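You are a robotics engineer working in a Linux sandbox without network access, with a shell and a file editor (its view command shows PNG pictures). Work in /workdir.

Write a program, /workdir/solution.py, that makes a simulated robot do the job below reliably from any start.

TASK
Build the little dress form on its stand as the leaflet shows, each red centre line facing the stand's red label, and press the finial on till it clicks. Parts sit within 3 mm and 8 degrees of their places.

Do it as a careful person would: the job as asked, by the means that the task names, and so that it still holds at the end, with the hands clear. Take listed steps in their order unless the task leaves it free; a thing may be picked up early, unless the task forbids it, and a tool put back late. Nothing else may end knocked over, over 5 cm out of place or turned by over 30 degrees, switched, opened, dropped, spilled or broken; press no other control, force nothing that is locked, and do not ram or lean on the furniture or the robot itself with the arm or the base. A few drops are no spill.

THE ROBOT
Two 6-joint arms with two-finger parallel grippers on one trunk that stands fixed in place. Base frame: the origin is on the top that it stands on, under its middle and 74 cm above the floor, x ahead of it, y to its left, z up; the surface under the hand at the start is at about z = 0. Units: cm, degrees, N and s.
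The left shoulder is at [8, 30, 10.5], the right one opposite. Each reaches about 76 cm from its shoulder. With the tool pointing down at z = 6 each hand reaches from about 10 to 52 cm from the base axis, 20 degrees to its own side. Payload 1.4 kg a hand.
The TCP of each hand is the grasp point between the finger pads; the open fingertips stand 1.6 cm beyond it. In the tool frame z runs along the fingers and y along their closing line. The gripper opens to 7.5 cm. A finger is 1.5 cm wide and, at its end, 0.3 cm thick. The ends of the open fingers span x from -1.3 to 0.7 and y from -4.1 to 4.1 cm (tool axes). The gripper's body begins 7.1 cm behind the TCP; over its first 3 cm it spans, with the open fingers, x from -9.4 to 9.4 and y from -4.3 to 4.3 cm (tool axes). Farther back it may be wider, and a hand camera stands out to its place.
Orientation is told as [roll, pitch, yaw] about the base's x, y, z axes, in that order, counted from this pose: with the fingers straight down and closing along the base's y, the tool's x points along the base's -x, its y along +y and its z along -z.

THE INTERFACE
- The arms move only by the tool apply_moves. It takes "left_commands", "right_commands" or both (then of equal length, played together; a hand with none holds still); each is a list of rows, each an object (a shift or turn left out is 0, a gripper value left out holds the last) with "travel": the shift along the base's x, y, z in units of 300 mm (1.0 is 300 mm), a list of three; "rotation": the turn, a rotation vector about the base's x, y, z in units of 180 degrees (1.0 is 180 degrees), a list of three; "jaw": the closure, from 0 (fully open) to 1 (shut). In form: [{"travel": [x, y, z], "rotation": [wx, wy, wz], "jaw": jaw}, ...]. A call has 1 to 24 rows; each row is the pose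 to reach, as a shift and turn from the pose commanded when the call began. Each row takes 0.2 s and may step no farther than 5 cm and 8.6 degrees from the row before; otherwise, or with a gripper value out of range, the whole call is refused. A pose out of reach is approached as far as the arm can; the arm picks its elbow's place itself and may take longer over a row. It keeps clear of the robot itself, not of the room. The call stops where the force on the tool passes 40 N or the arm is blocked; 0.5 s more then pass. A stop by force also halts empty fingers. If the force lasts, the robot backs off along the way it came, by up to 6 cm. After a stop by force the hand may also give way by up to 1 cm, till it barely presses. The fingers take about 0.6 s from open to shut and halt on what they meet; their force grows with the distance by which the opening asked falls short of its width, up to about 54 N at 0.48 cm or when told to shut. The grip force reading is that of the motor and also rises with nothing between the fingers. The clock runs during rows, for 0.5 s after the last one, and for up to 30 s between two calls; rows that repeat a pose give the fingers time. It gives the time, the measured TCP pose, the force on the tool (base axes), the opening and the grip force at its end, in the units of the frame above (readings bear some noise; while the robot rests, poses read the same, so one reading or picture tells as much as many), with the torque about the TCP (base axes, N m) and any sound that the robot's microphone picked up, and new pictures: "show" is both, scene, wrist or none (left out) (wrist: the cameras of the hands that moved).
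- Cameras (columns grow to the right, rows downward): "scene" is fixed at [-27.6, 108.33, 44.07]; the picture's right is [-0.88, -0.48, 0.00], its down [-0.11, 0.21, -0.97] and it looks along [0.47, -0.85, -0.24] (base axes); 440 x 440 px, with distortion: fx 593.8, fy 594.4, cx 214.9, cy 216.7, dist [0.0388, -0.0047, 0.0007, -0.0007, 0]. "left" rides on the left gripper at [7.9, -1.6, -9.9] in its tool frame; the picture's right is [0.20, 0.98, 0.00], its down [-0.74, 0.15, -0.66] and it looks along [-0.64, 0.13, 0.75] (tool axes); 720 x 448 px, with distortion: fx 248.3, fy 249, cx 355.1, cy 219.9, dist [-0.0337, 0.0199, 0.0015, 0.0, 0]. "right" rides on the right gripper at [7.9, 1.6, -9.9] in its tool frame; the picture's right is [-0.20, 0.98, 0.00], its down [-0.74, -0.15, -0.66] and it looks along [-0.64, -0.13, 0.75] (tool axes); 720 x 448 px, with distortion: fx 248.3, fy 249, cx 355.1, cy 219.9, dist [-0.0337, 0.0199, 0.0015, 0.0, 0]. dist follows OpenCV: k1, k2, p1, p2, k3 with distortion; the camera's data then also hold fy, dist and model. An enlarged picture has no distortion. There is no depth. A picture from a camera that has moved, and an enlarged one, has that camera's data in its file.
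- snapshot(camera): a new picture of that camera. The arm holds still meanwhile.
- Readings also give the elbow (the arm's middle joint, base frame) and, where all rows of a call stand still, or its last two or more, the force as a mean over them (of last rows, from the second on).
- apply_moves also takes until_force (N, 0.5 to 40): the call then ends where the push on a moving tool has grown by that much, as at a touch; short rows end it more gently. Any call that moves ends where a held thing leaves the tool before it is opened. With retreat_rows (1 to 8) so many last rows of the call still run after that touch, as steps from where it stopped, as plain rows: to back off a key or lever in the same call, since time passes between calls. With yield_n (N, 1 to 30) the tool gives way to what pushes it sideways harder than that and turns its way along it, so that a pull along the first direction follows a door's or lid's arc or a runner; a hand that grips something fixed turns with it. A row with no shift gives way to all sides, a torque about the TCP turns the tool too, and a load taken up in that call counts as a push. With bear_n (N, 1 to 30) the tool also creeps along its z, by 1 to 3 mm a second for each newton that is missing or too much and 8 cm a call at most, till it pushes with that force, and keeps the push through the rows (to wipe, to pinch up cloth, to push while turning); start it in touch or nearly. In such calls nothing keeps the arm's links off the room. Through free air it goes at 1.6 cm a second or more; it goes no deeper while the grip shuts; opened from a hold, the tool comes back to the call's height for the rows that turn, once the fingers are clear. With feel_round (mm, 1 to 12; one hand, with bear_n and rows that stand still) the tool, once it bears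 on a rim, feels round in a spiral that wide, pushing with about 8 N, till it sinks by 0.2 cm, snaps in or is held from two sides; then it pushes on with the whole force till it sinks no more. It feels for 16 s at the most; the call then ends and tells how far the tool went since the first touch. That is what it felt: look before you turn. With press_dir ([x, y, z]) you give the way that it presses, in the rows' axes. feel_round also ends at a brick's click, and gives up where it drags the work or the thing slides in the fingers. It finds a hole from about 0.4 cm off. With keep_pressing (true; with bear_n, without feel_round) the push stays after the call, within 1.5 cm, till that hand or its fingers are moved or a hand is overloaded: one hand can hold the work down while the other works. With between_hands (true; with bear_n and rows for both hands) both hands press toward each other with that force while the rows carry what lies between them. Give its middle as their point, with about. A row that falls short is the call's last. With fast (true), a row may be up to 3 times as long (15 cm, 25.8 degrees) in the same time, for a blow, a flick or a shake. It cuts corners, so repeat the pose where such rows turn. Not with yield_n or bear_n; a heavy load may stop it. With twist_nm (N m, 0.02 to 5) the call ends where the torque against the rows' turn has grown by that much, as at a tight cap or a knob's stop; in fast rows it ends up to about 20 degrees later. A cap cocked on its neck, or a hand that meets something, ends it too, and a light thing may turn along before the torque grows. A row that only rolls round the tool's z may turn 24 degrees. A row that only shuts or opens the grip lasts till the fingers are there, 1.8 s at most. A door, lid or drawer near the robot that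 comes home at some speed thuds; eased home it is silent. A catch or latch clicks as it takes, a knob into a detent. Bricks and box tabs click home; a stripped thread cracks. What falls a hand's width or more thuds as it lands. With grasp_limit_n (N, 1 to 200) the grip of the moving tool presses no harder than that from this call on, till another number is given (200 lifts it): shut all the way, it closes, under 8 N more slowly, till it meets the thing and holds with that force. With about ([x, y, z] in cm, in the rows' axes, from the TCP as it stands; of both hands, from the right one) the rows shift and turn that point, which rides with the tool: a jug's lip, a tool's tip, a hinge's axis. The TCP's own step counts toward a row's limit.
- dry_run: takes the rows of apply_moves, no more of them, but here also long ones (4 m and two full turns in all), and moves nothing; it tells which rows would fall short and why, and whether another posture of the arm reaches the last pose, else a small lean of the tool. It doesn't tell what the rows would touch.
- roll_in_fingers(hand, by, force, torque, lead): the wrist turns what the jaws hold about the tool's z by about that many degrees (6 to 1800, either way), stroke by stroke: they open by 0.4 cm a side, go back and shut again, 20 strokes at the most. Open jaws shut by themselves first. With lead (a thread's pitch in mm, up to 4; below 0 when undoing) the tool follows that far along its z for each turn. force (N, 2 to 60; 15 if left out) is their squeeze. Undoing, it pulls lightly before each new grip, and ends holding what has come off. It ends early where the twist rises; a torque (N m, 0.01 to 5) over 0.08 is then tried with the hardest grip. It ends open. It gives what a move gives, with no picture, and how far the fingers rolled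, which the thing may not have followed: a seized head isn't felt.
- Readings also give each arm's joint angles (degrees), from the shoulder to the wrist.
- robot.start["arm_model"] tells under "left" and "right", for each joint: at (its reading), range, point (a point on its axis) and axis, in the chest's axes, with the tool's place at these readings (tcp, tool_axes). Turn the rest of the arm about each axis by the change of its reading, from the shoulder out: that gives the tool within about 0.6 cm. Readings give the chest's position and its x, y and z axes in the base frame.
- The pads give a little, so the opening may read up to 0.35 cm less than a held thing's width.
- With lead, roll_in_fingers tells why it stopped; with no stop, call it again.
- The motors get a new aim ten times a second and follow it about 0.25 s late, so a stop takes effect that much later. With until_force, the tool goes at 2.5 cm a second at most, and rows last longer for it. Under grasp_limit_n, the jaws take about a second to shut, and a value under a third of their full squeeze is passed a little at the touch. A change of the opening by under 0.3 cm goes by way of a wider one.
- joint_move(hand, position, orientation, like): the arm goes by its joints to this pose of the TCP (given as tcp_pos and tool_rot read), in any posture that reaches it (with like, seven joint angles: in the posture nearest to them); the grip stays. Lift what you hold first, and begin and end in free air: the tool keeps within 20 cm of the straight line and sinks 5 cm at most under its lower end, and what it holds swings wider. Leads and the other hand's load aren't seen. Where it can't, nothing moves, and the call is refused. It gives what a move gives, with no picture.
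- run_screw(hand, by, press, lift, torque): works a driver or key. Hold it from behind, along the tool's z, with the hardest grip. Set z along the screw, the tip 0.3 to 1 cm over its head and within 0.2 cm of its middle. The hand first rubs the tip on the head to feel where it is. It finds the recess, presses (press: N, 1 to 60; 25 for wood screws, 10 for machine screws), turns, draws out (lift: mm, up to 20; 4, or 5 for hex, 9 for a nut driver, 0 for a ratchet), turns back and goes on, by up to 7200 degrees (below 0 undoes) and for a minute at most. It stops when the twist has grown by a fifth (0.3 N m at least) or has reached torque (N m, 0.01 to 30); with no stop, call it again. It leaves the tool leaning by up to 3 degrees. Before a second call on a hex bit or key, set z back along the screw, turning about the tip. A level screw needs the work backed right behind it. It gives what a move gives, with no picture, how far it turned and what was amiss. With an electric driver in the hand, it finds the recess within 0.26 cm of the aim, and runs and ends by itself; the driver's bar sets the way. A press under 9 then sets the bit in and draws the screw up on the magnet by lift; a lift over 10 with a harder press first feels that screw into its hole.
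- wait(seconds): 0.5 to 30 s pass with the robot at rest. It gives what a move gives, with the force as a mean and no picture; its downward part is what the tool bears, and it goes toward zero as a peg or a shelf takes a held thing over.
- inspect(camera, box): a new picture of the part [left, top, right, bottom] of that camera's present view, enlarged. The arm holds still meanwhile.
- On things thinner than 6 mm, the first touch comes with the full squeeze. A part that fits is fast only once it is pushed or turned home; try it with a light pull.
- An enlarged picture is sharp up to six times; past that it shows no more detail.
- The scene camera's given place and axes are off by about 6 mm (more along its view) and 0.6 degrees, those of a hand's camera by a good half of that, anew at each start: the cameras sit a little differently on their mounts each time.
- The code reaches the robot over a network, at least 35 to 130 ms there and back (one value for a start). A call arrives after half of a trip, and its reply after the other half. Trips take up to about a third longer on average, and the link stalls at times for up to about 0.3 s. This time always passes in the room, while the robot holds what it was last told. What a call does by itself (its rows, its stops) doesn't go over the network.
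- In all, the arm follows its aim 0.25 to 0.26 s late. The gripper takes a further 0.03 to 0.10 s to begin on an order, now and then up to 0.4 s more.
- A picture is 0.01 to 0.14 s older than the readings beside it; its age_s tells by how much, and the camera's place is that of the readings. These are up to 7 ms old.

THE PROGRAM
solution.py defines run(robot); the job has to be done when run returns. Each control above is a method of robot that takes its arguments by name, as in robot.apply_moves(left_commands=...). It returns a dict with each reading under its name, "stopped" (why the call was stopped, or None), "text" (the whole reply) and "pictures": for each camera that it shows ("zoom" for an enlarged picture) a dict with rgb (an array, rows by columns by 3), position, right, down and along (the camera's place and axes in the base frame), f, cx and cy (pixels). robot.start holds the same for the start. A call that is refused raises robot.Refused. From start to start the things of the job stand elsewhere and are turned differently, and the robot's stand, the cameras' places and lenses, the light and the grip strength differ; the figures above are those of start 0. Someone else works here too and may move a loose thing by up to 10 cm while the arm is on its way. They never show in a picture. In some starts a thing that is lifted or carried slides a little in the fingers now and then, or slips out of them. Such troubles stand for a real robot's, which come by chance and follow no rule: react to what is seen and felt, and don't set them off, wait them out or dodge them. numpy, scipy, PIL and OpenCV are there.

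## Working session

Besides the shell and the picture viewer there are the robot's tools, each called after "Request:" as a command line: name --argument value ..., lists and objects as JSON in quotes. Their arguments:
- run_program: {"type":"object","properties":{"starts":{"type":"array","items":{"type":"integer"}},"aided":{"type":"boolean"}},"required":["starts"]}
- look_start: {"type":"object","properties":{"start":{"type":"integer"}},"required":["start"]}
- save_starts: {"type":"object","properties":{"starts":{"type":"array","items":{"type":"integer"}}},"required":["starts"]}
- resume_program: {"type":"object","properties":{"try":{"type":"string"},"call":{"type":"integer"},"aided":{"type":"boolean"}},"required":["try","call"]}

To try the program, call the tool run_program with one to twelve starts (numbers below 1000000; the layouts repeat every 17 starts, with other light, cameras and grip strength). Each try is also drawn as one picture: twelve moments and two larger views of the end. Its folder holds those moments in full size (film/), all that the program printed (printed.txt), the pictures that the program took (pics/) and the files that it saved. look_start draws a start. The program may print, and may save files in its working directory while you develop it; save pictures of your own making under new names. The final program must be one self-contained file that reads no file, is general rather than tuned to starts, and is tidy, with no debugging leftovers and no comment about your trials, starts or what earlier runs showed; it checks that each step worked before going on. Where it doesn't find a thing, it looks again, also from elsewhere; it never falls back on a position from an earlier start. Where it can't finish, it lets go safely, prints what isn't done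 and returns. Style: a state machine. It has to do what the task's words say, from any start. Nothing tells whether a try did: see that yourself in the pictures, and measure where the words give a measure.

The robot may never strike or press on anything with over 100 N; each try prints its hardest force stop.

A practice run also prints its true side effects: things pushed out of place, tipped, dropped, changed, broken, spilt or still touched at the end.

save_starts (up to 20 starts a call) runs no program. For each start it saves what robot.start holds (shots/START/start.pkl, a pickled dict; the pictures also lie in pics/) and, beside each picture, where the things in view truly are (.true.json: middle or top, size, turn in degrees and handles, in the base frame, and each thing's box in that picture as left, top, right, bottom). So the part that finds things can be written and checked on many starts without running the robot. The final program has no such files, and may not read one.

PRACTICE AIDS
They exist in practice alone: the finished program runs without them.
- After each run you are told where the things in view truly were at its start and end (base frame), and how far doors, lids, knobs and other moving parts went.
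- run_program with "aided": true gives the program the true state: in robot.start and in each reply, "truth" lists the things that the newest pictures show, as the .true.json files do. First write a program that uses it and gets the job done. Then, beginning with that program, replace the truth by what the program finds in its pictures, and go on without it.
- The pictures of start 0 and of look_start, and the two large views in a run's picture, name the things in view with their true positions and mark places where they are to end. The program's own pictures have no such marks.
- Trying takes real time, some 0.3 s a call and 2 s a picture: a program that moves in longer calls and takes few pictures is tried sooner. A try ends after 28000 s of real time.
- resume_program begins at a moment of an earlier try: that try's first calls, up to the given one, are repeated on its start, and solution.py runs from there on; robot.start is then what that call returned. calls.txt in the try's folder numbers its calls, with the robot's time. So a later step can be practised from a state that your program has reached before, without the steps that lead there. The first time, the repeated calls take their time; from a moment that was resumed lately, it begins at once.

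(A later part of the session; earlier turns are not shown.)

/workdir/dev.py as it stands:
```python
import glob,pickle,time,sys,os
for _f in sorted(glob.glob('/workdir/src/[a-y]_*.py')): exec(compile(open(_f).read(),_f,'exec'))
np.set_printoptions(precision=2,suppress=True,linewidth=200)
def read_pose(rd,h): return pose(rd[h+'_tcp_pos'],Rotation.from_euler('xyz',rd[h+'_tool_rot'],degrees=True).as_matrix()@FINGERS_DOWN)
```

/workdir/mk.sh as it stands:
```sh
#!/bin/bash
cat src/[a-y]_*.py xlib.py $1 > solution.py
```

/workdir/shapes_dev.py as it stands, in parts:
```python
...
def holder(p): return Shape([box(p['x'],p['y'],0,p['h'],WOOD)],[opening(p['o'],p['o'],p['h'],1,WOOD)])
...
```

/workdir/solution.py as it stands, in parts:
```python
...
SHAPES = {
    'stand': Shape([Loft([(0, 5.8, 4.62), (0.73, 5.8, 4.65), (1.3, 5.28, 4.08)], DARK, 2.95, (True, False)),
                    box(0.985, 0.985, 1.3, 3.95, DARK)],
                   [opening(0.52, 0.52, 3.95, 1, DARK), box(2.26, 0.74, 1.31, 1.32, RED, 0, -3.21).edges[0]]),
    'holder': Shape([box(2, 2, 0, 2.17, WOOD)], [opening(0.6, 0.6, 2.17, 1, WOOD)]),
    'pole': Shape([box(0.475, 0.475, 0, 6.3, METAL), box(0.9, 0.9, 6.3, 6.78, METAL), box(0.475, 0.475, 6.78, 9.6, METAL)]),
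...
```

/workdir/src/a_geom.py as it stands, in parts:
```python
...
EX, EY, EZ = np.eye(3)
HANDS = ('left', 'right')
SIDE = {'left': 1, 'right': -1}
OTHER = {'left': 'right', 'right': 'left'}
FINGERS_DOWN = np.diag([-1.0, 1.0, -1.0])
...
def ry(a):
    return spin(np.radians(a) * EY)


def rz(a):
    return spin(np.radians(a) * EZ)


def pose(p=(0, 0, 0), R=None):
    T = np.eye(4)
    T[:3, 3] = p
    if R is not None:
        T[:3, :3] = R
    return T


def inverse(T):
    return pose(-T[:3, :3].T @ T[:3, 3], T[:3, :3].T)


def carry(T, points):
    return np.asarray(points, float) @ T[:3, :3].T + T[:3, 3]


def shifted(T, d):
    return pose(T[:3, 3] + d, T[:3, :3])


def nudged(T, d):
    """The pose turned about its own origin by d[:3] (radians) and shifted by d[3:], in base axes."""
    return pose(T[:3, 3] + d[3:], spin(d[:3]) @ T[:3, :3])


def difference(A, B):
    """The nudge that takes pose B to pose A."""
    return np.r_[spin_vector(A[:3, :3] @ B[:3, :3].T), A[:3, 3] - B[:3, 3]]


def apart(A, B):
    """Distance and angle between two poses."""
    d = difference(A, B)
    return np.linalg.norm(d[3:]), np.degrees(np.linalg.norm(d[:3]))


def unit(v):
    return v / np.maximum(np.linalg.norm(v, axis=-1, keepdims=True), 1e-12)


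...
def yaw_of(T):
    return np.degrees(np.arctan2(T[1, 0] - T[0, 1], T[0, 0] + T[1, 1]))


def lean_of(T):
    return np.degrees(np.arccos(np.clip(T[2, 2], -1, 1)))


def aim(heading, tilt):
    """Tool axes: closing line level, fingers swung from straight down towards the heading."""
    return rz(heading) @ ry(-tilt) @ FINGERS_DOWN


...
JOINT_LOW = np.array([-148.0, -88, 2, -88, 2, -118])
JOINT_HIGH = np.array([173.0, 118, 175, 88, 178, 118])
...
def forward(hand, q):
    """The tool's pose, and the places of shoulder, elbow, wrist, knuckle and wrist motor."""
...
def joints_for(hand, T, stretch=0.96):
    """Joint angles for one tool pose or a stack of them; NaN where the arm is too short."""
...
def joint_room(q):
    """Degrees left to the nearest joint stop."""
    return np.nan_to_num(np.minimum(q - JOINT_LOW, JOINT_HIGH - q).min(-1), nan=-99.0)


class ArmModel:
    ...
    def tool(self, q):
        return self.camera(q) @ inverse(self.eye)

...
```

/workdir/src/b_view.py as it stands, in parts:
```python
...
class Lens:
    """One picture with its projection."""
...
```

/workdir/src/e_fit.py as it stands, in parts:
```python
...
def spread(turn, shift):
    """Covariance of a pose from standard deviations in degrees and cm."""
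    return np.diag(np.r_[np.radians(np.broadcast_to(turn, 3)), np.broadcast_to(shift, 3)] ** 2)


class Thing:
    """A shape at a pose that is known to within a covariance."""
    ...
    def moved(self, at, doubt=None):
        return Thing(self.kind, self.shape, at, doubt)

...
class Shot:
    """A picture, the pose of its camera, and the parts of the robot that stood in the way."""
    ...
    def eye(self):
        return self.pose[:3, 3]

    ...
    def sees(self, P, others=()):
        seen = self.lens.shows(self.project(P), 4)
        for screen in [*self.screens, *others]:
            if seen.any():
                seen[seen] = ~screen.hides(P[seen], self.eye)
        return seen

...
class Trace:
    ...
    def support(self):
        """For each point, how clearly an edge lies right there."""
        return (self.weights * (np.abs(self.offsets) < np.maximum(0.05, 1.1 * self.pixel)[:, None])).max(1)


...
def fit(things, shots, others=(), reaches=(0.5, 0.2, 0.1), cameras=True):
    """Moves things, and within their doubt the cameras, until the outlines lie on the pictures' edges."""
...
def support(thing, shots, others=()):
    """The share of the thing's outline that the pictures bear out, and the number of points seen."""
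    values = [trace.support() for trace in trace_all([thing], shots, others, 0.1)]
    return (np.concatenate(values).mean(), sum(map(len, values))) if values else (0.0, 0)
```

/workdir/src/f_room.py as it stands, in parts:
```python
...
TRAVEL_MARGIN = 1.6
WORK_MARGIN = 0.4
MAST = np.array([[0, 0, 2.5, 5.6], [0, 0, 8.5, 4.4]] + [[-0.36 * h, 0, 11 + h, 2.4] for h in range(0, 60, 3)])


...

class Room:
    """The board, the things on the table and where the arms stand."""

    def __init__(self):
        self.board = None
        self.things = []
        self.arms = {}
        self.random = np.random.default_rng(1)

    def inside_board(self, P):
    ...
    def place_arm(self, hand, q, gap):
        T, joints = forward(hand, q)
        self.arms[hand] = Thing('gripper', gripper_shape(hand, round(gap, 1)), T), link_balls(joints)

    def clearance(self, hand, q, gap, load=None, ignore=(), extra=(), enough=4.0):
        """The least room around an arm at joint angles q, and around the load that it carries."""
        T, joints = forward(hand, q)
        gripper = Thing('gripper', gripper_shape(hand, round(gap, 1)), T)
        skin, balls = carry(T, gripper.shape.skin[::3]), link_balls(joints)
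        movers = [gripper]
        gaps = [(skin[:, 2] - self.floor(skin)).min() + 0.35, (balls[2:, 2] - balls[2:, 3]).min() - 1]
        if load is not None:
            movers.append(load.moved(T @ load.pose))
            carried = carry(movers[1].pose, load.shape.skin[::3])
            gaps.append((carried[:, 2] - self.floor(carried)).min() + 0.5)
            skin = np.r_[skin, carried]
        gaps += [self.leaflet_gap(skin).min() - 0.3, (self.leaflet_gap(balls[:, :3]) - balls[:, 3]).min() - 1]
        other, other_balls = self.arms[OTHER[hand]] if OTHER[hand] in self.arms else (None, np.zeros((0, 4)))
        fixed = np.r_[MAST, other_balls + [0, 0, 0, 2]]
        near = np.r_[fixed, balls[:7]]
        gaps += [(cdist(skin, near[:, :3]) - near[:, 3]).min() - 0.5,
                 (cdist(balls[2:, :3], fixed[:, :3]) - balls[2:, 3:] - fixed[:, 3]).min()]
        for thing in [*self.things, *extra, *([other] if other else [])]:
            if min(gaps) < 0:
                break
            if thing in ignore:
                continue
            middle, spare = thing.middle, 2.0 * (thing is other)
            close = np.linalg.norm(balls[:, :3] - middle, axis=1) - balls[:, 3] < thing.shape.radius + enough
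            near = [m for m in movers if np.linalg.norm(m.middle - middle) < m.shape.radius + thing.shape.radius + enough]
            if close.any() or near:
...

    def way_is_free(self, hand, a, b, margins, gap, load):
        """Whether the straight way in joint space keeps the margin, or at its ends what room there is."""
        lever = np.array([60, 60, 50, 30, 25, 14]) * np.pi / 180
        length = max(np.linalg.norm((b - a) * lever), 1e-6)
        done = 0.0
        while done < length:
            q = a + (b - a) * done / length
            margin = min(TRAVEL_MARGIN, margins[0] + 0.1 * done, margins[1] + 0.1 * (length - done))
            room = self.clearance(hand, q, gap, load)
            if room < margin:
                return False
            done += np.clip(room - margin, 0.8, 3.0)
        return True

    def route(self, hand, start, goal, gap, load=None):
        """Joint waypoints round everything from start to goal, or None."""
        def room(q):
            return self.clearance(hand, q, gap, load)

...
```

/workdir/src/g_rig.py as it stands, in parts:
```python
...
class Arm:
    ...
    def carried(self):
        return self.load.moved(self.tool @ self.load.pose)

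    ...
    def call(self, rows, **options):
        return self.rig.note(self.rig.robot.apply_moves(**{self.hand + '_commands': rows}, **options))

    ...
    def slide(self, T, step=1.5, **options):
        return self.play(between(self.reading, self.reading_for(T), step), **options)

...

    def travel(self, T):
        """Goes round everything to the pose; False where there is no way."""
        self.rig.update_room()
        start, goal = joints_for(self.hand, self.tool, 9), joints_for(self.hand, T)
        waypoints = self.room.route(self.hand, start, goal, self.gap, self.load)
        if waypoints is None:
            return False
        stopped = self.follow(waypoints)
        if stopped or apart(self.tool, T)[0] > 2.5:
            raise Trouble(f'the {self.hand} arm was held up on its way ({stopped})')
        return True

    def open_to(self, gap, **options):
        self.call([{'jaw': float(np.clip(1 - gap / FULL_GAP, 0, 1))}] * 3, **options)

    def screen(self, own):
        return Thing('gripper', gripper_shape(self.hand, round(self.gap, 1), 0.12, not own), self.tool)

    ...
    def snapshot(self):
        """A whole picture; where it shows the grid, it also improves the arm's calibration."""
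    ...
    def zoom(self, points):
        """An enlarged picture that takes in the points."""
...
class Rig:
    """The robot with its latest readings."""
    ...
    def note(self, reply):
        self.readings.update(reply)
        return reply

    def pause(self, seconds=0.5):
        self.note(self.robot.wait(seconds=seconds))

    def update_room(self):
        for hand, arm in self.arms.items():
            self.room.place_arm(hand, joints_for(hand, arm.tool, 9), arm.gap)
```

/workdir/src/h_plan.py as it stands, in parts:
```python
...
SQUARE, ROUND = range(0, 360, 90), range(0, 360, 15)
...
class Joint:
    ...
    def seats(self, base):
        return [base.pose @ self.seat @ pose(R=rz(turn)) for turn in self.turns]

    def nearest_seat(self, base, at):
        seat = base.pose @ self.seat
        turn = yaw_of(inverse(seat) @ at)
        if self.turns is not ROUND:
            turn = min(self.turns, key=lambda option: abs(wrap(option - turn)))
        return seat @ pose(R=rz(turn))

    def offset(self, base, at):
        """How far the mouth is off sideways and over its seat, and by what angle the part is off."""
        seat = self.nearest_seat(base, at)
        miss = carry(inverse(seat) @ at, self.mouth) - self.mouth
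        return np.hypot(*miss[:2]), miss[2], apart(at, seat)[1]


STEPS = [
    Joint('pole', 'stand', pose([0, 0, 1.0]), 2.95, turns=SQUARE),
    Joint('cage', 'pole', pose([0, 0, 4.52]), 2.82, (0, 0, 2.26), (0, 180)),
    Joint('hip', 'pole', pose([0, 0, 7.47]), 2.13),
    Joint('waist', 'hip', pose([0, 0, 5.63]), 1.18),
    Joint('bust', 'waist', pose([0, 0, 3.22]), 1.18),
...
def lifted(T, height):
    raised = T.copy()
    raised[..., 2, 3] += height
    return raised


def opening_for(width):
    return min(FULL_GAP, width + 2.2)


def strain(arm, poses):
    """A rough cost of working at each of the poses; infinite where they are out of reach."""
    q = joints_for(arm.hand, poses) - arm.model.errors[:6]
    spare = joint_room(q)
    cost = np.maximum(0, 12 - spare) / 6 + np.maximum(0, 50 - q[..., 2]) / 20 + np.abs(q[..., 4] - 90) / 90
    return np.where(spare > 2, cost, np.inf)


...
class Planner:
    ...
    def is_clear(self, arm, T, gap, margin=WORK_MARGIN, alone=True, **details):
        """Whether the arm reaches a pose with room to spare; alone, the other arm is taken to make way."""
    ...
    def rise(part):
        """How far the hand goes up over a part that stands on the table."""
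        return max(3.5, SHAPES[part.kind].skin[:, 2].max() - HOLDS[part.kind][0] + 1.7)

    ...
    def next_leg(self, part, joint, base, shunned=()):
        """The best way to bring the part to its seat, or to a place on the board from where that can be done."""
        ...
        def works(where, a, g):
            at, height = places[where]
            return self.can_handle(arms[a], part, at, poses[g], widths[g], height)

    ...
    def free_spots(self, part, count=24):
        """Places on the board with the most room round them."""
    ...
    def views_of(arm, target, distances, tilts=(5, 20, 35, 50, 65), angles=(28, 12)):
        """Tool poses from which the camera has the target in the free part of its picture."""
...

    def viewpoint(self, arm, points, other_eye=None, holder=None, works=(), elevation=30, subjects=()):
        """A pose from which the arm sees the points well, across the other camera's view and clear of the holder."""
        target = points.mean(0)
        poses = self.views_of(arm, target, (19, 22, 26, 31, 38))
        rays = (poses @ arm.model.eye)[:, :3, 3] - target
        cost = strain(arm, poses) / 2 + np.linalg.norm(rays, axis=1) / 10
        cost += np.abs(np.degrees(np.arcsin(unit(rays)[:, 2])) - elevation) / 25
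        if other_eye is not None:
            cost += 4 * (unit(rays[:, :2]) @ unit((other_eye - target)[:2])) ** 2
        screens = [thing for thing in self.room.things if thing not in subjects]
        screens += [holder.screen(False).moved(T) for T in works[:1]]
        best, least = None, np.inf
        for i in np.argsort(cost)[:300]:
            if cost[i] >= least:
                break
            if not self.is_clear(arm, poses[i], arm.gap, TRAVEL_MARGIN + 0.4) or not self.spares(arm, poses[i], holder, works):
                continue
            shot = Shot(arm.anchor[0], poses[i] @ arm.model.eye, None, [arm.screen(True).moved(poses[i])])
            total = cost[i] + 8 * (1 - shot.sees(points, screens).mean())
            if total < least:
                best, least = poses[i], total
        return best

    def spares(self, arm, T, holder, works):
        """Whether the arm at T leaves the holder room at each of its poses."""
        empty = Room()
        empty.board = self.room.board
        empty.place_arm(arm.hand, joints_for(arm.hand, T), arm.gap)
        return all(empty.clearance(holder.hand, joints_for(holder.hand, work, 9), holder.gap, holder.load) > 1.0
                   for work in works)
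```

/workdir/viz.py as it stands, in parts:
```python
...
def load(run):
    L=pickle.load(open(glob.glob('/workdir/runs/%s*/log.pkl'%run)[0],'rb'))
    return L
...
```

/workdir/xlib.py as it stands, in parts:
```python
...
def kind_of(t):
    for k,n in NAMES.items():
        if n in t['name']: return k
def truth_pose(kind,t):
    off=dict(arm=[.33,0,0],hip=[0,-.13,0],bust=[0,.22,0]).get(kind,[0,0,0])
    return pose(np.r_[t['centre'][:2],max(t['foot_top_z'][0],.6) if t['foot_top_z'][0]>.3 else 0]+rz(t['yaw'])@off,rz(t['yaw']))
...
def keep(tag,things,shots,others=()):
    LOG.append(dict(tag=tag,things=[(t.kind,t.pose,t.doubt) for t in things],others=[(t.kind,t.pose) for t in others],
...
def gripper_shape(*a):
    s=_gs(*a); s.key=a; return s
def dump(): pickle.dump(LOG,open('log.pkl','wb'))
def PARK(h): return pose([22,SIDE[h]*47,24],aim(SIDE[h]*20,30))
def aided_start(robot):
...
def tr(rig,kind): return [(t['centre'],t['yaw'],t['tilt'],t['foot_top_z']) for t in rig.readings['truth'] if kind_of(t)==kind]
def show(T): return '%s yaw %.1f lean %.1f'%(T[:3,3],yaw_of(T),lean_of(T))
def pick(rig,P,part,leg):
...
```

```bash
cd /workdir && python3 - <<'E'
s=open('xlib.py').read()
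s+='''
import io,os
class Counter:
    def __init__(self,robot,n=0): self.r=robot; self.n=n; self.start=robot.start; self.Refused=robot.Refused; self.last=None
    def __getattr__(self,name):
        f=getattr(self.r,name)
        def g(**k):
            self.n+=1; rep=f(**k); self.last=rep
            extra=[x for x in rep if x not in KNOWN]
            if extra: print('   [%d] extra'%self.n,{x:rep[x] for x in extra})
            if rep.get('stopped'): print('   [%d] stopped:'%self.n,rep['stopped'])
            return rep
        return g
KNOWN={'stopped','text','clock','chest position','chest axes','pictures','arm_model','truth'}|{h+'_'+k for h in HANDS for k in ('tcp_pos','tool_rot','force','wrist_torque','finger_gap','grasp_force','joint angles','elbow')}
def save_state(name,obj,robot):
    G={id(v):k for k,v in globals().items() if isinstance(v,type) and getattr(v,'__module__',None)==Thing.__module__}
    G.update({id(ROUND):'ROUND',id(SQUARE):'SQUARE'})
    S={id(v):k for k,v in SHAPES.items()}; J={id(v):k for k,v in enumerate(STEPS)}
    class Pk(pickle.Pickler):
        def persistent_id(self,o):
            if o is robot: return ('robot',)
            if id(o) in G: return ('g',G[id(o)])
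            if id(o) in S: return ('s',S[id(o)])
            if id(o) in J: return ('j',J[id(o)])
            if isinstance(o,Shape) and hasattr(o,'key'): return ('k',o.key)
            if isinstance(o,Lens): o.blurred={}
    with open('state_%s_%d.pkl'%(name,robot.n),'wb') as f: Pk(f).dump((robot.n,obj))
    print('== state',name,'call',robot.n,'clock',robot.last.get('clock'),'real %.0f'%(time.time()-T0),'cpu %.0f'%time.process_time())
T0=time.time()
def load_state(path,robot):
    class Un(pickle.Unpickler):
        def persistent_load(self,p): return robot if p[0]=='robot' else globals()[p[1]] if p[0]=='g' else SHAPES[p[1]] if p[0]=='s' else STEPS[p[1]] if p[0]=='j' else gripper_shape(*p[1])
    n,obj=Un(open(path,'rb')).load()
    if robot is not None: robot.n=n
    return obj
'''
open('xlib.py','w').write(s)
E
cat > e4.py <<'E'
RESUME=None
def run(robot):
    try: body(Counter(robot))
    finally: dump()
def F(rig,a): return np.array(rig.readings[a.hand+'_force'])
def look(rig,a,o,joint,base,tag,reaches=(.5,.2,.1)):
    rig.pause(); held=a.carried(); room=rig.room
    hp=carry(held.pose,held.shape.skin[::5]); bp=carry(base.pose,base.shape.skin[::5]); mouth=carry(held.pose,joint.mouth)
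    pts=np.r_[hp,bp[np.linalg.norm(bp-mouth,axis=1)<7+joint.hover/2]]
    Z=[a.zoom(pts),o.zoom(pts)]
    held.doubt=spread(1.5,.15); b=base.moved(base.pose,spread([.3,.3,1],[.08,.08,.03]))
    for z in Z: z.doubt=z.doubt+spread(.1,.05)
    keep(tag,[held,b],Z,[t for t in room.things if t is not base])
    others=[t for t in room.things if t is not base]
    fit([held,b],Z,others,reaches); d=difference(b.pose,base.pose); base.pose=b.pose
    true=Z[0].pose@inverse(a.model.eye); new=inverse(true)@held.pose; dl=difference(new,a.load.pose); a.load.pose=new
    seat=joint.nearest_seat(base,held.pose); e=difference(held.pose,seat); 
    print('  look',tag,'miss',carry(held.pose,joint.mouth)-carry(seat,joint.mouth),'ang',np.degrees(e[:3]),'| load',np.degrees(dl[:3]),dl[3:],'base',np.degrees(d[:3]),d[3:],'sup %.2f/%d %.2f/%d'%(*support(held,Z,others+[b]),*support(b,Z,others+[held])),'F',F(rig,a))
    bias=a.tool@inverse(true)
    return held,lambda h: bias@lifted(seat,h)@inverse(a.load.pose)
def body(robot):
    if RESUME: rig,built,k0=load_state(RESUME,robot); rig.note(robot.start)
    else:
        rig=aided_start(robot); built={'stand':[t for t in rig.room.things if t.kind=='stand'][0]}; k0=0
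    P=Planner(rig); room=rig.room
    for k in range(k0,len(STEPS)):
        save_state('s%d'%k,(rig,built,k),robot)
        joint=STEPS[k]; base=built[joint.base]
        part=[t for t in room.things if t.kind==joint.kind and t not in built.values()][0]
        while True:
            t0=time.process_time(); leg=P.next_leg(part,joint,base); a=leg.arm; o=rig.arms[OTHER[a.hand]]
            print(joint.kind,a.hand,'grip',show(leg.grip),'final',leg.final,show(leg.goal),'%.1f s'%(time.process_time()-t0))
            if apart(o.tool,PARK(o.hand))[0]>3: o.travel(PARK(o.hand))
            pick(rig,P,part,leg)
            if leg.final: break
            G=leg.goal@inverse(a.load.pose)
            assert a.travel(lifted(G,P.rise(part))); a.slide(lifted(G,-.1),.5,until_force=15)
            part.pose=a.carried().pose; part.pose=pose([*part.pose[:2,3],.6],rz(yaw_of(part.pose)))
            a.open_to(opening_for(leg.width)); a.load=None; a.slide(lifted(a.tool,P.rise(part))); room.things.append(part)
        G=leg.goal@inverse(a.load.pose); H=lifted(G,joint.hover)
        assert a.travel(H)
        held=a.carried(); room.things.append(held)
        hp=carry(lifted(leg.goal,joint.entry+.5),held.shape.skin[::7]); bp=carry(base.pose,base.shape.skin[::7]); mouth=carry(lifted(leg.goal,joint.entry),joint.mouth)
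        pts=np.r_[hp,bp]; pts=pts[np.linalg.norm(pts-mouth,axis=1)<5]
        t0=time.process_time()
        V=P.viewpoint(o,pts,carry(H,a.model.eye[:3,3]),a,[H,G,lifted(G,joint.hover+2)],15,[held,*built.values()])
        print(' view',show(V),carry(V,o.model.eye[:3,3])-mouth,'own',carry(H,a.model.eye[:3,3])-mouth,'%.1f s'%(time.process_time()-t0))
        assert o.travel(V); room.things.remove(held)
        rig.pause(); o.snapshot(); a.snapshot()
        held,goal=look(rig,a,o,joint,base,'hover',(.8,.4,.2,.1))
        for i in range(5):
            a.slide(goal(joint.entry+.35),.6)
            held,goal=look(rig,a,o,joint,base,'near')
            miss,h,ang=joint.offset(base,held.pose)
            if miss<.03 and ang<1: break
        for h in (joint.entry-.1,joint.entry-.4,joint.entry/3,0.05):
            st=a.slide(goal(h),.15,until_force=12); print('  down to %.2f'%h,st,'off',difference(a.tool,goal(h))[3:],'F',F(rig,a))
            if h==joint.entry-.4 or h==.05 or st:
                held,goal=look(rig,a,o,joint,base,'in'); miss,hh,ang=joint.offset(base,held.pose)
                if hh>joint.entry-.15:
                    print('  blocked'); rep=a.call([{}]*3,bear_n=6,feel_round=3,press_dir=[0,0,-1]); print(rep['text'][:600])
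                    held,goal=look(rig,a,o,joint,base,'felt')
        for h in (-.15,-.3)+((-.5,-.8,-1.1) if joint.kind=='finial' else ()):
            st=a.slide(goal(h),.15,until_force=20); print('  down to %.2f'%h,st,'off',difference(a.tool,goal(h))[3:],'F',F(rig,a))
        held,goal=look(rig,a,o,joint,base,'seated')
        a.open_to(opening_for(leg.width)); a.load=None; part.pose=held.pose; room.things.append(part); built[joint.kind+('2' if k==6 else '')]=part
        a.slide(lifted(a.tool,joint.hover),.8); rig.pause()
        pts=np.r_[carry(part.pose,part.shape.skin[::5]),mouth[None]-[0,0,3]]; Z=[a.zoom(pts),o.zoom(pts)]
        part.doubt=spread(2,.2); b=base.moved(base.pose,spread([.3,.3,1],[.08,.08,.03])); others=[t for t in room.things if t is not base]; keep('after',[part,b],Z,[t for t in others if t is not part]); fit([part,b],Z,others); base.pose=b.pose
        print(' after',np.round(joint.offset(base,part.pose),2),show(part.pose),support(part,Z,room.things),tr(rig,joint.kind),tr(rig,'stand'))
        o.travel(PARK(o.hand))
    a.travel(PARK(a.hand))
E
./mk.sh e4.py; python3 -c "import solution"
```

```text
(no output)
```

Request:
run_program --starts '[3]' --aided true

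```text
start 3: the program crashed; ended at 67 s after 38 calls; force stops 0; side effects: form pole is still touched; picture: runs/011_start3/film.png
truly, at the start (base frame, cm): square form pole middle [45.6, 21.0, 5.4], turned -90.0 degrees; skirt cage middle [18.7, 39.1, 2.1], turned 54.0 degrees; hip section middle [49.1, -18.9, 4.0], turned 121.0 degrees; waist section middle [32.0, 26.5, 2.8], turned -129.0 degrees; bust section middle [40.6, 35.7, 4.8], turned -89.0 degrees; neck section middle [48.8, 11.7, 2.5], turned 19.0 degrees; form arm middle [27.0, -29.8, 3.6], turned 24.0 degrees; form arm middle [35.4, 17.4, 4.2], turned -65.0 degrees; neck plate middle [41.1, -2.2, 1.0], turned -103.0 degrees; wooden finial middle [39.0, -8.3, 2.1], turned 45.0 degrees; blue project board middle [35.6, 8.0, 1.4], turned -90.0 degrees; small form stand middle [31.6, 8.0, 2.6], turned -90.0 degrees; dress form leaflet middle [65.4, 8.0, 13.3], turned -90.0 degrees
truly, at the end (base frame, cm): square form pole middle [31.6, 8.5, 10.7], turned -179.0 degrees; skirt cage middle [18.7, 39.1, 2.1], turned 54.0 degrees; hip section middle [49.1, -18.9, 4.0], turned 121.0 degrees; waist section middle [32.0, 26.5, 2.8], turned -129.0 degrees; bust section middle [40.6, 35.7, 4.8], turned -88.0 degrees; neck section middle [48.8, 11.7, 2.5], turned 19.0 degrees; form arm middle [27.0, -29.8, 3.6], turned 24.0 degrees; neck plate middle [41.1, -2.2, 1.0], turned -103.0 degrees; wooden finial middle [39.0, -8.3, 2.1], turned 45.0 degrees; small form stand middle [31.6, 8.0, 2.6], turned -90.0 degrees; blue project board middle [35.6, 8.0, 1.4], turned -90.0 degrees; dress form leaflet middle [65.4, 8.0, 13.3], turned -90.0 degrees
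02 -0.03]
   [22] extra {"right joints allow a turn about the tool's z of": [160.0, -90.0]}
== state s0 call 22 clock 45.0 real 54 cpu 3
pole left grip [-0.   -0.46  8.88] yaw 90.0 lean 170.0 final True [31.6  8.   1.6] yaw 180.0 lean 0.0 0.0 s
   [23] extra {'left_mean force': [-0.01, 0.32, 0.17], 'right_mean force': [0.62, -0.14, 0.45], "left joints allow a turn about the tool's z of": [90.0, -170.0]}
   [24] extra {"left joints allow a turn about the tool's z of": [130.0, -110.0]}
   [25] extra {'left_mean force': [-1.11, 0.25, -0.31], 'right_mean force': [0.3, -0.21, 0.53]}
   [26] extra {'taken': ''}
   [27] extra {'4.37 times; it has an f, cx and cy of its own': ''}
 pre pole [45.6  21.06  0.61] yaw -89.6 lean 0.2 (np.float64(0.8371878646978076), 218) [([45.6, 21.0, 5.4], -90.0, 0, [0.6, 10.2])]
   [28] extra {"left joints allow a turn about the tool's z of": [130.0, -110.0]}
   [29] extra {"left joints allow a turn about the tool's z of": [130.0, -110.0]}
   [30] extra {"left joints allow a turn about the tool's z of": [130.0, -110.0]}
   [31] extra {"left joints allow a turn about the tool's z of": [130.0, -110.0]}
   [32] extra {"left joints allow a turn about the tool's z of": [130.0, -110.0]}
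   [33] extra {"left joints allow a turn about the tool's z of": [130.0, -110.0]}
   [34] extra {"left joints allow a turn about the tool's z of": [130.0, -110.0]}
   [35] extra {"left joints allow a turn about the tool's z of": [130.0, -110.0]}
 at [-0.01  0.04 -0.04] [-1.8, 0.2, 0.1]
   [36] extra {'left_mean force': [-0.51, 0.38, -0.33], 'right_mean force': [0.16, -0.02, 0.25], "left joints allow a turn about the tool's z of": [130.0, -110.0]}
 gap 0.92 0.9460000000000001 50.5 [0.3, -0.2, 1.3]
   [37] extra {"left joints allow a turn about the tool's z of": [130.0, -110.0]}
 lifted gap 0.9 [-3.1, 0.2, -1.4]
   [38] extra {"left joints allow a turn about the tool's z of": [70.0, -170.0]}
 view [18.53  7.54 13.69] yaw 0.0 lean 115.0 [-25.49   1.26   5.86] own [-1.77 10.41 19.11] 0.3 s
Traceback (most recent call last):
  File "solution.py", line 1477, in run
    try: body(Counter(robot))
         ~~~~^^^^^^^^^^^^^^^^
  File "solution.py", line 1522, in body
    assert o.travel(V); room.things.remove(held)
           ~~~~~~~~^^^
AssertionError
```

```bash
cd /workdir && ls runs/011_start3 && python3 - <<'E'
s=open('xlib.py').read()
s=s.replace("extra=[x for x in rep if x not in KNOWN]","extra=[x for x in rep if x not in KNOWN and not any(w in x for w in ('mean force','joints allow','taken','cx and cy'))]")
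open('xlib.py','w').write(s)
E
cat > t15.py <<'E'
from dev import *
exec(open('xlib.py').read())
class R: n=0
rig,built,k=load_state('runs/011_start3/state_s0_22.pkl',R())
P=Planner(rig); room=rig.room; joint=STEPS[0]; base=built['stand']; part=[t for t in room.things if t.kind=='pole'][0]
leg=P.next_leg(part,joint,base); a=leg.arm; o=rig.arms['right']
room.things.remove(part); a.load=part.moved(inverse(leg.grip)); H=lifted(leg.goal@leg.grip,joint.hover)
rig.update_room(); room.place_arm('left',joints_for('left',H),.9)
V=pose([18.53,7.54,13.69],aim(0,65)); print(joints_for('right',V), room.clearance('right',joints_for('right',V),7.5), joints_for('left',H))
E
python3 t15.py
```

```text
calls.txt
film
film.png
log.pkl
pics
printed.txt
solution.py
state_s0_22.pkl
[ 90.83  23.86  85.51  72.42 154.99  91.97] 3.281847113786391 [ 41.95  14.44  81.01  77.83  82.58 -47.62]
```

```bash
cd /workdir && cat >> t15.py <<'E'
held=a.load.moved(H@a.load.pose); room.things.append(held)
s,g=joints_for('right',o.tool,9),joints_for('right',V); print(s,g)
for t in np.linspace(0,1,21): print('%.2f'%room.clearance('right',s+(g-s)*t,7.5),forward('right',s+(g-s)*t)[0][:3,3])
t0=time.time(); print(room.route('right',s,g,7.5),time.time()-t0)
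E
python3 t15.py
```

```text
[ 90.83  23.86  85.51  72.42 154.99  91.97] 3.281847113786391 [ 41.95  14.44  81.01  77.83  82.58 -47.62]
[-52.67 -18.16  94.47  77.7   74.93 -28.6 ] [ 90.83  23.86  85.51  72.42 154.99  91.97]
7.43 [ 21.86 -47.08  23.94]
6.92 [ 23.7  -45.86  23.3 ]
6.62 [ 25.51 -44.42  22.67]
6.66 [ 27.26 -42.76  22.06]
7.02 [ 28.93 -40.87  21.45]
7.28 [ 30.48 -38.75  20.86]
7.80 [ 31.88 -36.41  20.27]
8.26 [ 33.1  -33.84  19.67]
8.27 [ 34.1  -31.08  19.09]
8.27 [ 34.85 -28.12  18.5 ]
8.27 [ 35.31 -25.    17.92]
5.29 [ 35.46 -21.74  17.36]
3.28 [ 35.26 -18.37  16.81]
-0.93 [ 34.7  -14.91  16.28]
-3.68 [ 33.73 -11.42  15.78]
-4.06 [32.35 -7.93 15.32]
-2.52 [30.52 -4.5  14.89]
-0.34 [28.23 -1.17 14.51]
-2.56 [25.48  1.99 14.18]
1.27 [22.24  4.92 13.91]
3.28 [18.53  7.54 13.69]
None 17.731156826019287
```

```bash
cd /workdir && python3 - <<'E'
s=open('src/f_room.py').read()
s=s.replace("WORK_MARGIN = 0.4\n","WORK_MARGIN = 0.4\nOVER_PARTS = 8.8\n")
s=s.replace('''    def clearance(self, hand, q, gap, load=None, ignore=(), extra=(), enough=4.0):
        """The least room around an arm at joint angles q, and around the load that it carries."""''','''    def clearance(self, hand, q, gap, load=None, above=0.0, ignore=(), enough=4.0):
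        """The least room around an arm at joint angles q and around its load, which are to stay above a height."""''')
s=s.replace("            skin = np.r_[skin, carried]\n        gaps += [self.leaflet_gap","            skin = np.r_[skin, carried]\n        gaps += [skin[:, 2].min() - above + 0.5, self.leaflet_gap")
s=s.replace("for thing in [*self.things, *extra, *([other] if other else [])]:","for thing in [*self.things, *([other] if other else [])]:")
a=s.index("    def way_is_free")
s=s[:a]+'''    def route(self, hand, start, goal, gap, load=None, effort=3):
        """Joint waypoints from start to goal, where possible higher than any loose part; None if there is no way."""
        if np.isnan(goal).any() or self.clearance(hand, goal, gap, load) < 0:
            return None
        stops = [start, cruising(hand, start, gap, load), cruising(hand, goal, gap, load), goal]
        if apart(forward(hand, start)[0], forward(hand, goal)[0])[0] > 5:
            ways = [self.search(hand, a, b, lambda q: self.clearance(hand, q, gap, load, above), load, min(effort, tries))
                    for a, b, above, tries in zip(stops, stops[1:], (0, OVER_PARTS, 0), (0, 2, 0))]
            if all(ways):
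                return [start] + [q for way in ways for q in way[1:]]
        return self.search(hand, start, goal, lambda q: self.clearance(hand, q, gap, load), load, effort)

    def search(self, hand, start, goal, room, load, effort):
        """A lazy roadmap search in joint space."""
        def lean(q):
            return 0 if load is None else lean_of(forward(hand, q)[0] @ load.pose)

        nodes, margins = [start, goal], [min(TRAVEL_MARGIN, room(q) - 0.25) for q in (start, goal)]
        if min(margins) < -0.6 and start is not goal and margins[1] < -0.25:
            return None
        most_lean = max(lean(start), lean(goal)) + 35
        known = {}
        for size in (0, 25, 60, 160)[:effort + 1]:
            for _ in range(12 * size):
                if len(nodes) >= size:
                    break
                q = start + (goal - start) * np.clip(self.random.uniform(-0.3, 1.3), 0, 1)
                scatter = self.random.normal(size=6) * [12, 12, 12, 10, 6, 6] + [0, -14, 0, 0, 0, 0]
                q = q + scatter * self.random.uniform(0.3, 1 + size / 80)
                q = np.clip(q, JOINT_LOW + 8, np.minimum(JOINT_HIGH - 8, [150, 90, 160, 90, 170, 110]))
                if q[2] > 40 and lean(q) < most_lean and room(q) > TRAVEL_MARGIN + 0.5:
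                    nodes.append(q)
                    margins.append(TRAVEL_MARGIN)
            cost = cdist(*[np.array(nodes) * [1, 1, 1, 0.6, 0.5, 0.3]] * 2) + 6
            for _ in range(1 + size):
                for (i, j), free in known.items():
                    cost[i, j] = cost[j, i] = cost[i, j] * free
                before = dijkstra(cost, indices=1, return_predecessors=True)[1]
                if before[0] < 0:
                    break
                path = [0]
                while path[-1] != 1:
                    path.append(before[path[-1]])
                for i, j in zip(path, path[1:]):
                    if (i, j) not in known:
                        known[i, j] = way_is_free(nodes[i], nodes[j], (margins[i], margins[j]), room)
                    if not known[i, j]:
                        break
                else:
                    return [nodes[i] for i in path]
        return None
'''
s=s.replace("        if min(margins) < -0.6 and start is not goal and margins[1] < -0.25:\n","        if margins[1] < -0.25:\n")
s=s.replace('''class Room:
''','''def cruising(hand, q, gap, load):
    """Joint angles that lift the hand and its load straight up over all loose parts, leaning it no more than needed."""
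    T = forward(hand, q)[0]
    skin = gripper_shape(hand, round(gap, 1)).skin[::3]
    if load is not None:
        skin = np.r_[skin, carry(load.pose, load.shape.skin[::3])]
    for lean in range(0, 60, 5):
        leaning = pose(T[:3, 3], rz(-SIDE[hand] * q[0]) @ ry(-lean) @ rz(SIDE[hand] * q[0]) @ T[:3, :3])
        rise = OVER_PARTS + TRAVEL_MARGIN + 0.6 - carry(leaning, skin)[:, 2].min()
        if rise < 0.3 and lean == 0:
            break
        raised = joints_for(hand, shifted(leaning, rise * EZ))
        if joint_room(raised) > 5:
            return raised
    return q


def way_is_free(a, b, margins, room):
    """Whether the straight way in joint space keeps the margin, or near its ends what room there is."""
    length = np.linalg.norm(np.radians(b - a) * [60, 60, 50, 30, 25, 14])
    done = 0.0
    while done < length:
        margin = min(TRAVEL_MARGIN, margins[0] + 0.1 * done, margins[1] + 0.1 * (length - done))
        spare = room(a + (b - a) * done / length) - margin
        if spare < 0:
            return False
        done += np.clip(spare, 0.8, 3.0)
    return True


class Room:
''')
open('src/f_room.py','w').write(s)
s=open('src/g_rig.py').read()
s=s.replace("def travel(self, T):","def travel(self, T, effort=3):").replace("self.room.route(self.hand, start, goal, self.gap, self.load)","self.room.route(self.hand, start, goal, self.gap, self.load, effort)")
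open('src/g_rig.py','w').write(s)
s=open('src/h_plan.py').read()
a=s.index("    def viewpoint("); b=s.index("    def spares(")
s=s[:a]+'''    def viewpoints(self, arm, points, other_eye=None, holder=None, works=(), elevation=30, subjects=()):
        """Poses from which the arm sees the points well, across the other camera's view and clear of the holder."""
        target = points.mean(0)
        poses = self.views_of(arm, target, (19, 22, 26, 31, 38))
        rays = (poses @ arm.model.eye)[:, :3, 3] - target
        cost = strain(arm, poses) / 2 + np.linalg.norm(rays, axis=1) / 10
        cost += np.abs(np.degrees(np.arcsin(unit(rays)[:, 2])) - elevation) / 25
        cost += np.maximum(0, np.nan_to_num(joints_for(arm.hand, poses)[:, 0]) - 55) / 20
        if other_eye is not None:
            cost += 4 * (unit(rays[:, :2]) @ unit((other_eye - target)[:2])) ** 2
        screens = [thing for thing in self.room.things if thing not in subjects]
        screens += [holder.screen(False).moved(T) for T in works[:1]]
        found = []
        for i in np.argsort(cost)[:600]:
            if np.isinf(cost[i]) or sum(total < cost[i] for total, _ in found) >= 6:
                break
            if (self.is_clear(arm, poses[i], arm.gap, TRAVEL_MARGIN + 0.4, above=OVER_PARTS - 1)
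                    and self.spares(arm, poses[i], holder, works)):
                shot = Shot(arm.anchor[0], poses[i] @ arm.model.eye, None, [arm.screen(True).moved(poses[i])])
                found.append((cost[i] + 8 * (1 - shot.sees(points, screens).mean()), i))
        return [poses[i] for _, i in sorted(found)[:6]]

'''+s[b:]
open('src/h_plan.py','w').write(s)
s=open('e4.py').read()
s=s.replace("V=P.viewpoint(o,pts","VV=P.viewpoints(o,pts").replace("        print(' view',","        V=next(V for V in VV if o.travel(V,1))\n        print(' view',").replace("assert o.travel(V); room","room")
s=s.replace("RESUME=None","RESUME='/workdir/runs/011_start3/state_s0_22.pkl'")
open('e4.py','w').write(s)
E
cat > fake.py <<'E'
from dev import *
import json
class Fake:
    """kinematic stand-in for planning tests"""
    def __init__(self,n):
        st=pickle.load(open('/workdir/shots/%d/start.pkl'%n,'rb')); self.start=st; self.rd={k:v for k,v in st.items()}
        T={}
        for c in ['scene','left','right']:
            for t in json.load(open(f'/workdir/shots/{n}/pics/000_{c}.true.json'))['things']: T[(t['name'],tuple(t['centre']))]=t
        self.truth=list(T.values()); self.clock=0; self.n=0
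    def apply_moves(self,**k):
        self.n+=1
        for h in HANDS:
            rows=k.get(h+'_commands')
            if not rows: continue
            T0=read_pose(self.rd,h); prev=np.zeros(6); assert len(rows)<=24
            for r in rows:
                d=np.r_[np.array(r.get('rotation',[0,0,0]))*np.pi,np.array(r.get('travel',[0,0,0]))*30]
                dd=apart(nudged(T0,d),nudged(T0,prev)); assert dd[0]<=5 and dd[1]<=8.6,dd; prev=d
                q=joints_for(h,nudged(T0,d),9)
                if joint_room(q)<0: print('   !! joint limit',q)
                if 'jaw' in r: self.rd[h+'_finger_gap']=7.5*(1-r['jaw'])
            T=nudged(T0,prev); self.rd[h+'_tcp_pos']=T[:3,3].tolist(); self.rd[h+'_tool_rot']=Rotation.from_matrix(T[:3,:3]@FINGERS_DOWN).as_euler('xyz',degrees=True).tolist()
            self.clock+=.2*len(rows)+.5
        return dict(self.rd,stopped=None)
E
cat > t16.py <<'E'
from fake import *
exec(open('xlib.py').read())
for n in map(int,sys.argv[1:]):
    robot=Fake(n); rig=Rig(robot); room=rig.room; T=robot.truth; t00=time.process_time()
    room.board=pose([t['centre'][:2]+[0] for t in T if 'board' in t['name']][0])
    for t in T:
        k=kind_of(t)
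        if k: room.things.append(Thing(k,SHAPES[k],truth_pose(k,t)))
        if k=='pole': room.things.append(Thing('holder',SHAPES['holder'],truth_pose(k,t)))
    for h,a in rig.arms.items():
        a.anchor=(Lens(robot.start['pictures'][h]),); a.slide(lifted(a.tool@pose(R=ry(-20)),5),3); assert a.travel(PARK(h))
    P=Planner(rig); built={'stand':[t for t in room.things if t.kind=='stand'][0]}; print('--- start',n,room.board[1,3])
    for k,joint in enumerate(STEPS):
        base=built[joint.base]; c=[t for t in room.things if t.kind==joint.kind and t not in built.values()]
        if not c: c=[Thing(joint.kind,SHAPES[joint.kind],pose([*P.free_spots(Thing('',SHAPES[joint.kind],None))[0],.6]))]; room.things+=c; print('   (invented)')
        part=c[0]; msg=joint.kind.ljust(7); t0=time.process_time(); ok=False
        for legs in range(4):
            leg=P.next_leg(part,joint,base)
            if leg is None: msg+=' NO LEG %s'%part.pose[:3,3]; break
            a=leg.arm; o=rig.arms[OTHER[a.hand]]; msg+=' %s tilt %d'%(a.hand[0],180-lean_of(leg.grip)+.5)
            if not o.travel(PARK(o.hand)): msg+=' NOPARK'
            a.open_to(opening_for(leg.width)); G=part.pose@leg.grip
            if not a.travel(lifted(G,P.rise(part))): msg+=' NO WAY TO PICK'; break
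            a.slide(G); a.open_to(leg.width); room.things.remove(part); a.load=part.moved(inverse(leg.grip)); a.slide(lifted(G,P.rise(part)))
            G=leg.goal@leg.grip; H=lifted(G,joint.hover if leg.final else P.rise(part))
            if not a.travel(H): msg+=' NO WAY TO PLACE'; room.things.append(part); a.load=None; break
            if leg.final:
                held=a.carried(); room.things.append(held)
                hp=carry(lifted(leg.goal,joint.entry+.5),held.shape.skin[::7]); bp=carry(base.pose,base.shape.skin[::7]); mouth=carry(lifted(leg.goal,joint.entry),joint.mouth)
                pts=np.r_[hp,bp]; pts=pts[np.linalg.norm(pts-mouth,axis=1)<5]; own=carry(H,a.model.eye[:3,3])
                VV=P.viewpoints(o,pts,own,a,[H,G,lifted(G,joint.hover+2)],15,[held,*built.values()])
                i=next((i for i,V in enumerate(VV) if o.travel(V,1)),None); room.things.remove(held)
                if i is None: msg+=' NO VIEW %d'%len(VV)
                else:
                    r=carry(VV[i],o.model.eye[:3,3])-mouth; w=own-mouth; msg+=' view#%d d %.0f el %.0f cross %.0f ownel %.0f'%(i,np.linalg.norm(r),np.degrees(np.arcsin(unit(r)[2])),np.degrees(np.arccos(unit(r[:2])@unit(w[:2]))),np.degrees(np.arcsin(unit(w)[2])))
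            a.slide(G); a.open_to(opening_for(leg.width)); a.load=None; part.pose=leg.goal; room.things.append(part); a.slide(H)
            if leg.final: ok=True; break
            msg+=' ->(%.0f,%.0f)'%tuple(part.pose[:2,3])
        if not ok: part.pose=joint.seats(base)[0]
        built[joint.kind+('2' if k==6 else '')]=part
        print('  ',msg,'%.1f s'%(time.process_time()-t0))
    print('  clock %.0f calls %d cpu %.0f'%(robot.clock,robot.n,time.process_time()-t00))
E
python3 t16.py 3 0 1
```

```text
--- start 3 8.0
   pole    l tilt 15 view#0 d 31 el 28 cross 93 ownel 59 0.8 s
   cage    l tilt 10 ->(22,0) l tilt 15 view#1 d 31 el 10 cross 109 ownel 49 6.8 s
   hip     r tilt 35 view#2 d 26 el 11 cross 95 ownel 45 10.7 s
   waist   l tilt 30 view#0 d 26 el 14 cross 80 ownel 42 1.1 s
   bust    l tilt 50 view#0 d 26 el 11 cross 80 ownel 39 1.3 s
   arm     r tilt 15 ->(22,0) r tilt 50 view#0 d 22 el 12 cross 113 ownel 11 3.3 s
   !! joint limit [-149.71  -16.47   62.29  249.34  119.37  165.04]
   !! joint limit [-150.56  -14.5    62.27  250.25  119.9   165.45]
   !! joint limit [-150.77  -12.38   61.83  251.28  119.84  165.56]
   !! joint limit [-151.57   -9.32   61.53  252.7   120.19  165.95]
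   !! joint limit [-152.36   -6.26   61.26  254.1   120.54  166.34]
   !! joint limit [-153.16   -3.21   61.02  255.46  120.88  166.73]
   !! joint limit [-155.09   -2.2    61.19  255.13  120.84  166.7 ]
   !! joint limit [-157.88   -4.27   61.84  252.64  120.3   166.14]
   !! joint limit [-161.37   -6.86   62.69  249.51  119.61  165.43]
   !! joint limit [-164.86   -9.48   63.6   246.35  118.92  164.73]
   !! joint limit [-168.36  -12.12   64.55  243.16  118.24  164.02]
   !! joint limit [-171.85  -14.77   65.55  239.94  117.55  163.31]
   !! joint limit [-175.34  -17.43   66.59  236.69  116.87  162.61]
   arm     l tilt 10 ->(22,16) l tilt 45 view#0 d 26 el 11 cross 125 ownel 15 4.8 s
   neck    l tilt 15 NO WAY TO PLACE 15.0 s
   plate   r tilt 10 ->(22,0) l tilt 45 NO WAY TO PICK 16.2 s
   finial  l tilt 45 view#0 d 22 el -5 cross 107 ownel 24 8.0 s
  clock 333 calls 154 cpu 68
--- start 0 -2.0
   pole    l tilt 20 view#1 d 31 el 28 cross 108 ownel 57 2.7 s
   cage    r tilt 20 view#0 d 26 el 9 cross 79 ownel 46 1.1 s
   hip     r tilt 30 view#0 d 26 el 11 cross 80 ownel 48 0.9 s
   waist   l tilt 35 view#1 d 26 el 14 cross 109 ownel 39 7.6 s
   bust    l tilt 10 ->(26,14) l tilt 50 view#0 d 22 el 11 cross 125 ownel 39 2.6 s
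   arm     r tilt 45 ->(22,6) r tilt 55 view#0 d 26 el 12 cross 81 ownel 6 6.4 s
   arm     l tilt 10 ->(26,10) r tilt 15 ->(26,10) r tilt 15 ->(26,10) r tilt 15 ->(26,10) 35.9 s
   neck    r tilt 10 NO WAY TO PLACE 20.8 s
   plate   l tilt 45 NO WAY TO PICK 16.0 s
   finial  r tilt 45 view#0 d 22 el -5 cross 77 ownel 24 2.3 s
  clock 303 calls 157 cpu 96
--- start 1 18.0
   pole    l tilt 10 view#1 d 31 el 28 cross 93 ownel 62 0.6 s
   cage    l tilt 10 view#0 d 26 el 9 cross 80 ownel 68 4.0 s
   hip     l tilt 50 view#0 d 22 el 10 cross 96 ownel 35 1.4 s
   waist   l tilt 30 view#0 d 26 el 13 cross 92 ownel 43 0.9 s
   bust    l tilt 45 view#0 d 26 el 11 cross 92 ownel 42 1.4 s
   arm     r tilt 30 ->(26,6) r tilt 45 view#0 d 26 el 12 cross 98 ownel 16 2.5 s
   arm     l tilt 10 ->(22,10) l tilt 10 ->(22,10) l tilt 10 ->(22,10) l tilt 10 ->(22,10) 16.2 s
   neck    l tilt 5 NO WAY TO PICK 14.2 s
   plate   l tilt 45 view#0 d 26 el 9 cross 93 ownel 20 3.0 s
   finial  l tilt 45 view#0 d 26 el 10 cross 92 ownel 24 1.6 s
  clock 322 calls 165 cpu 46
```

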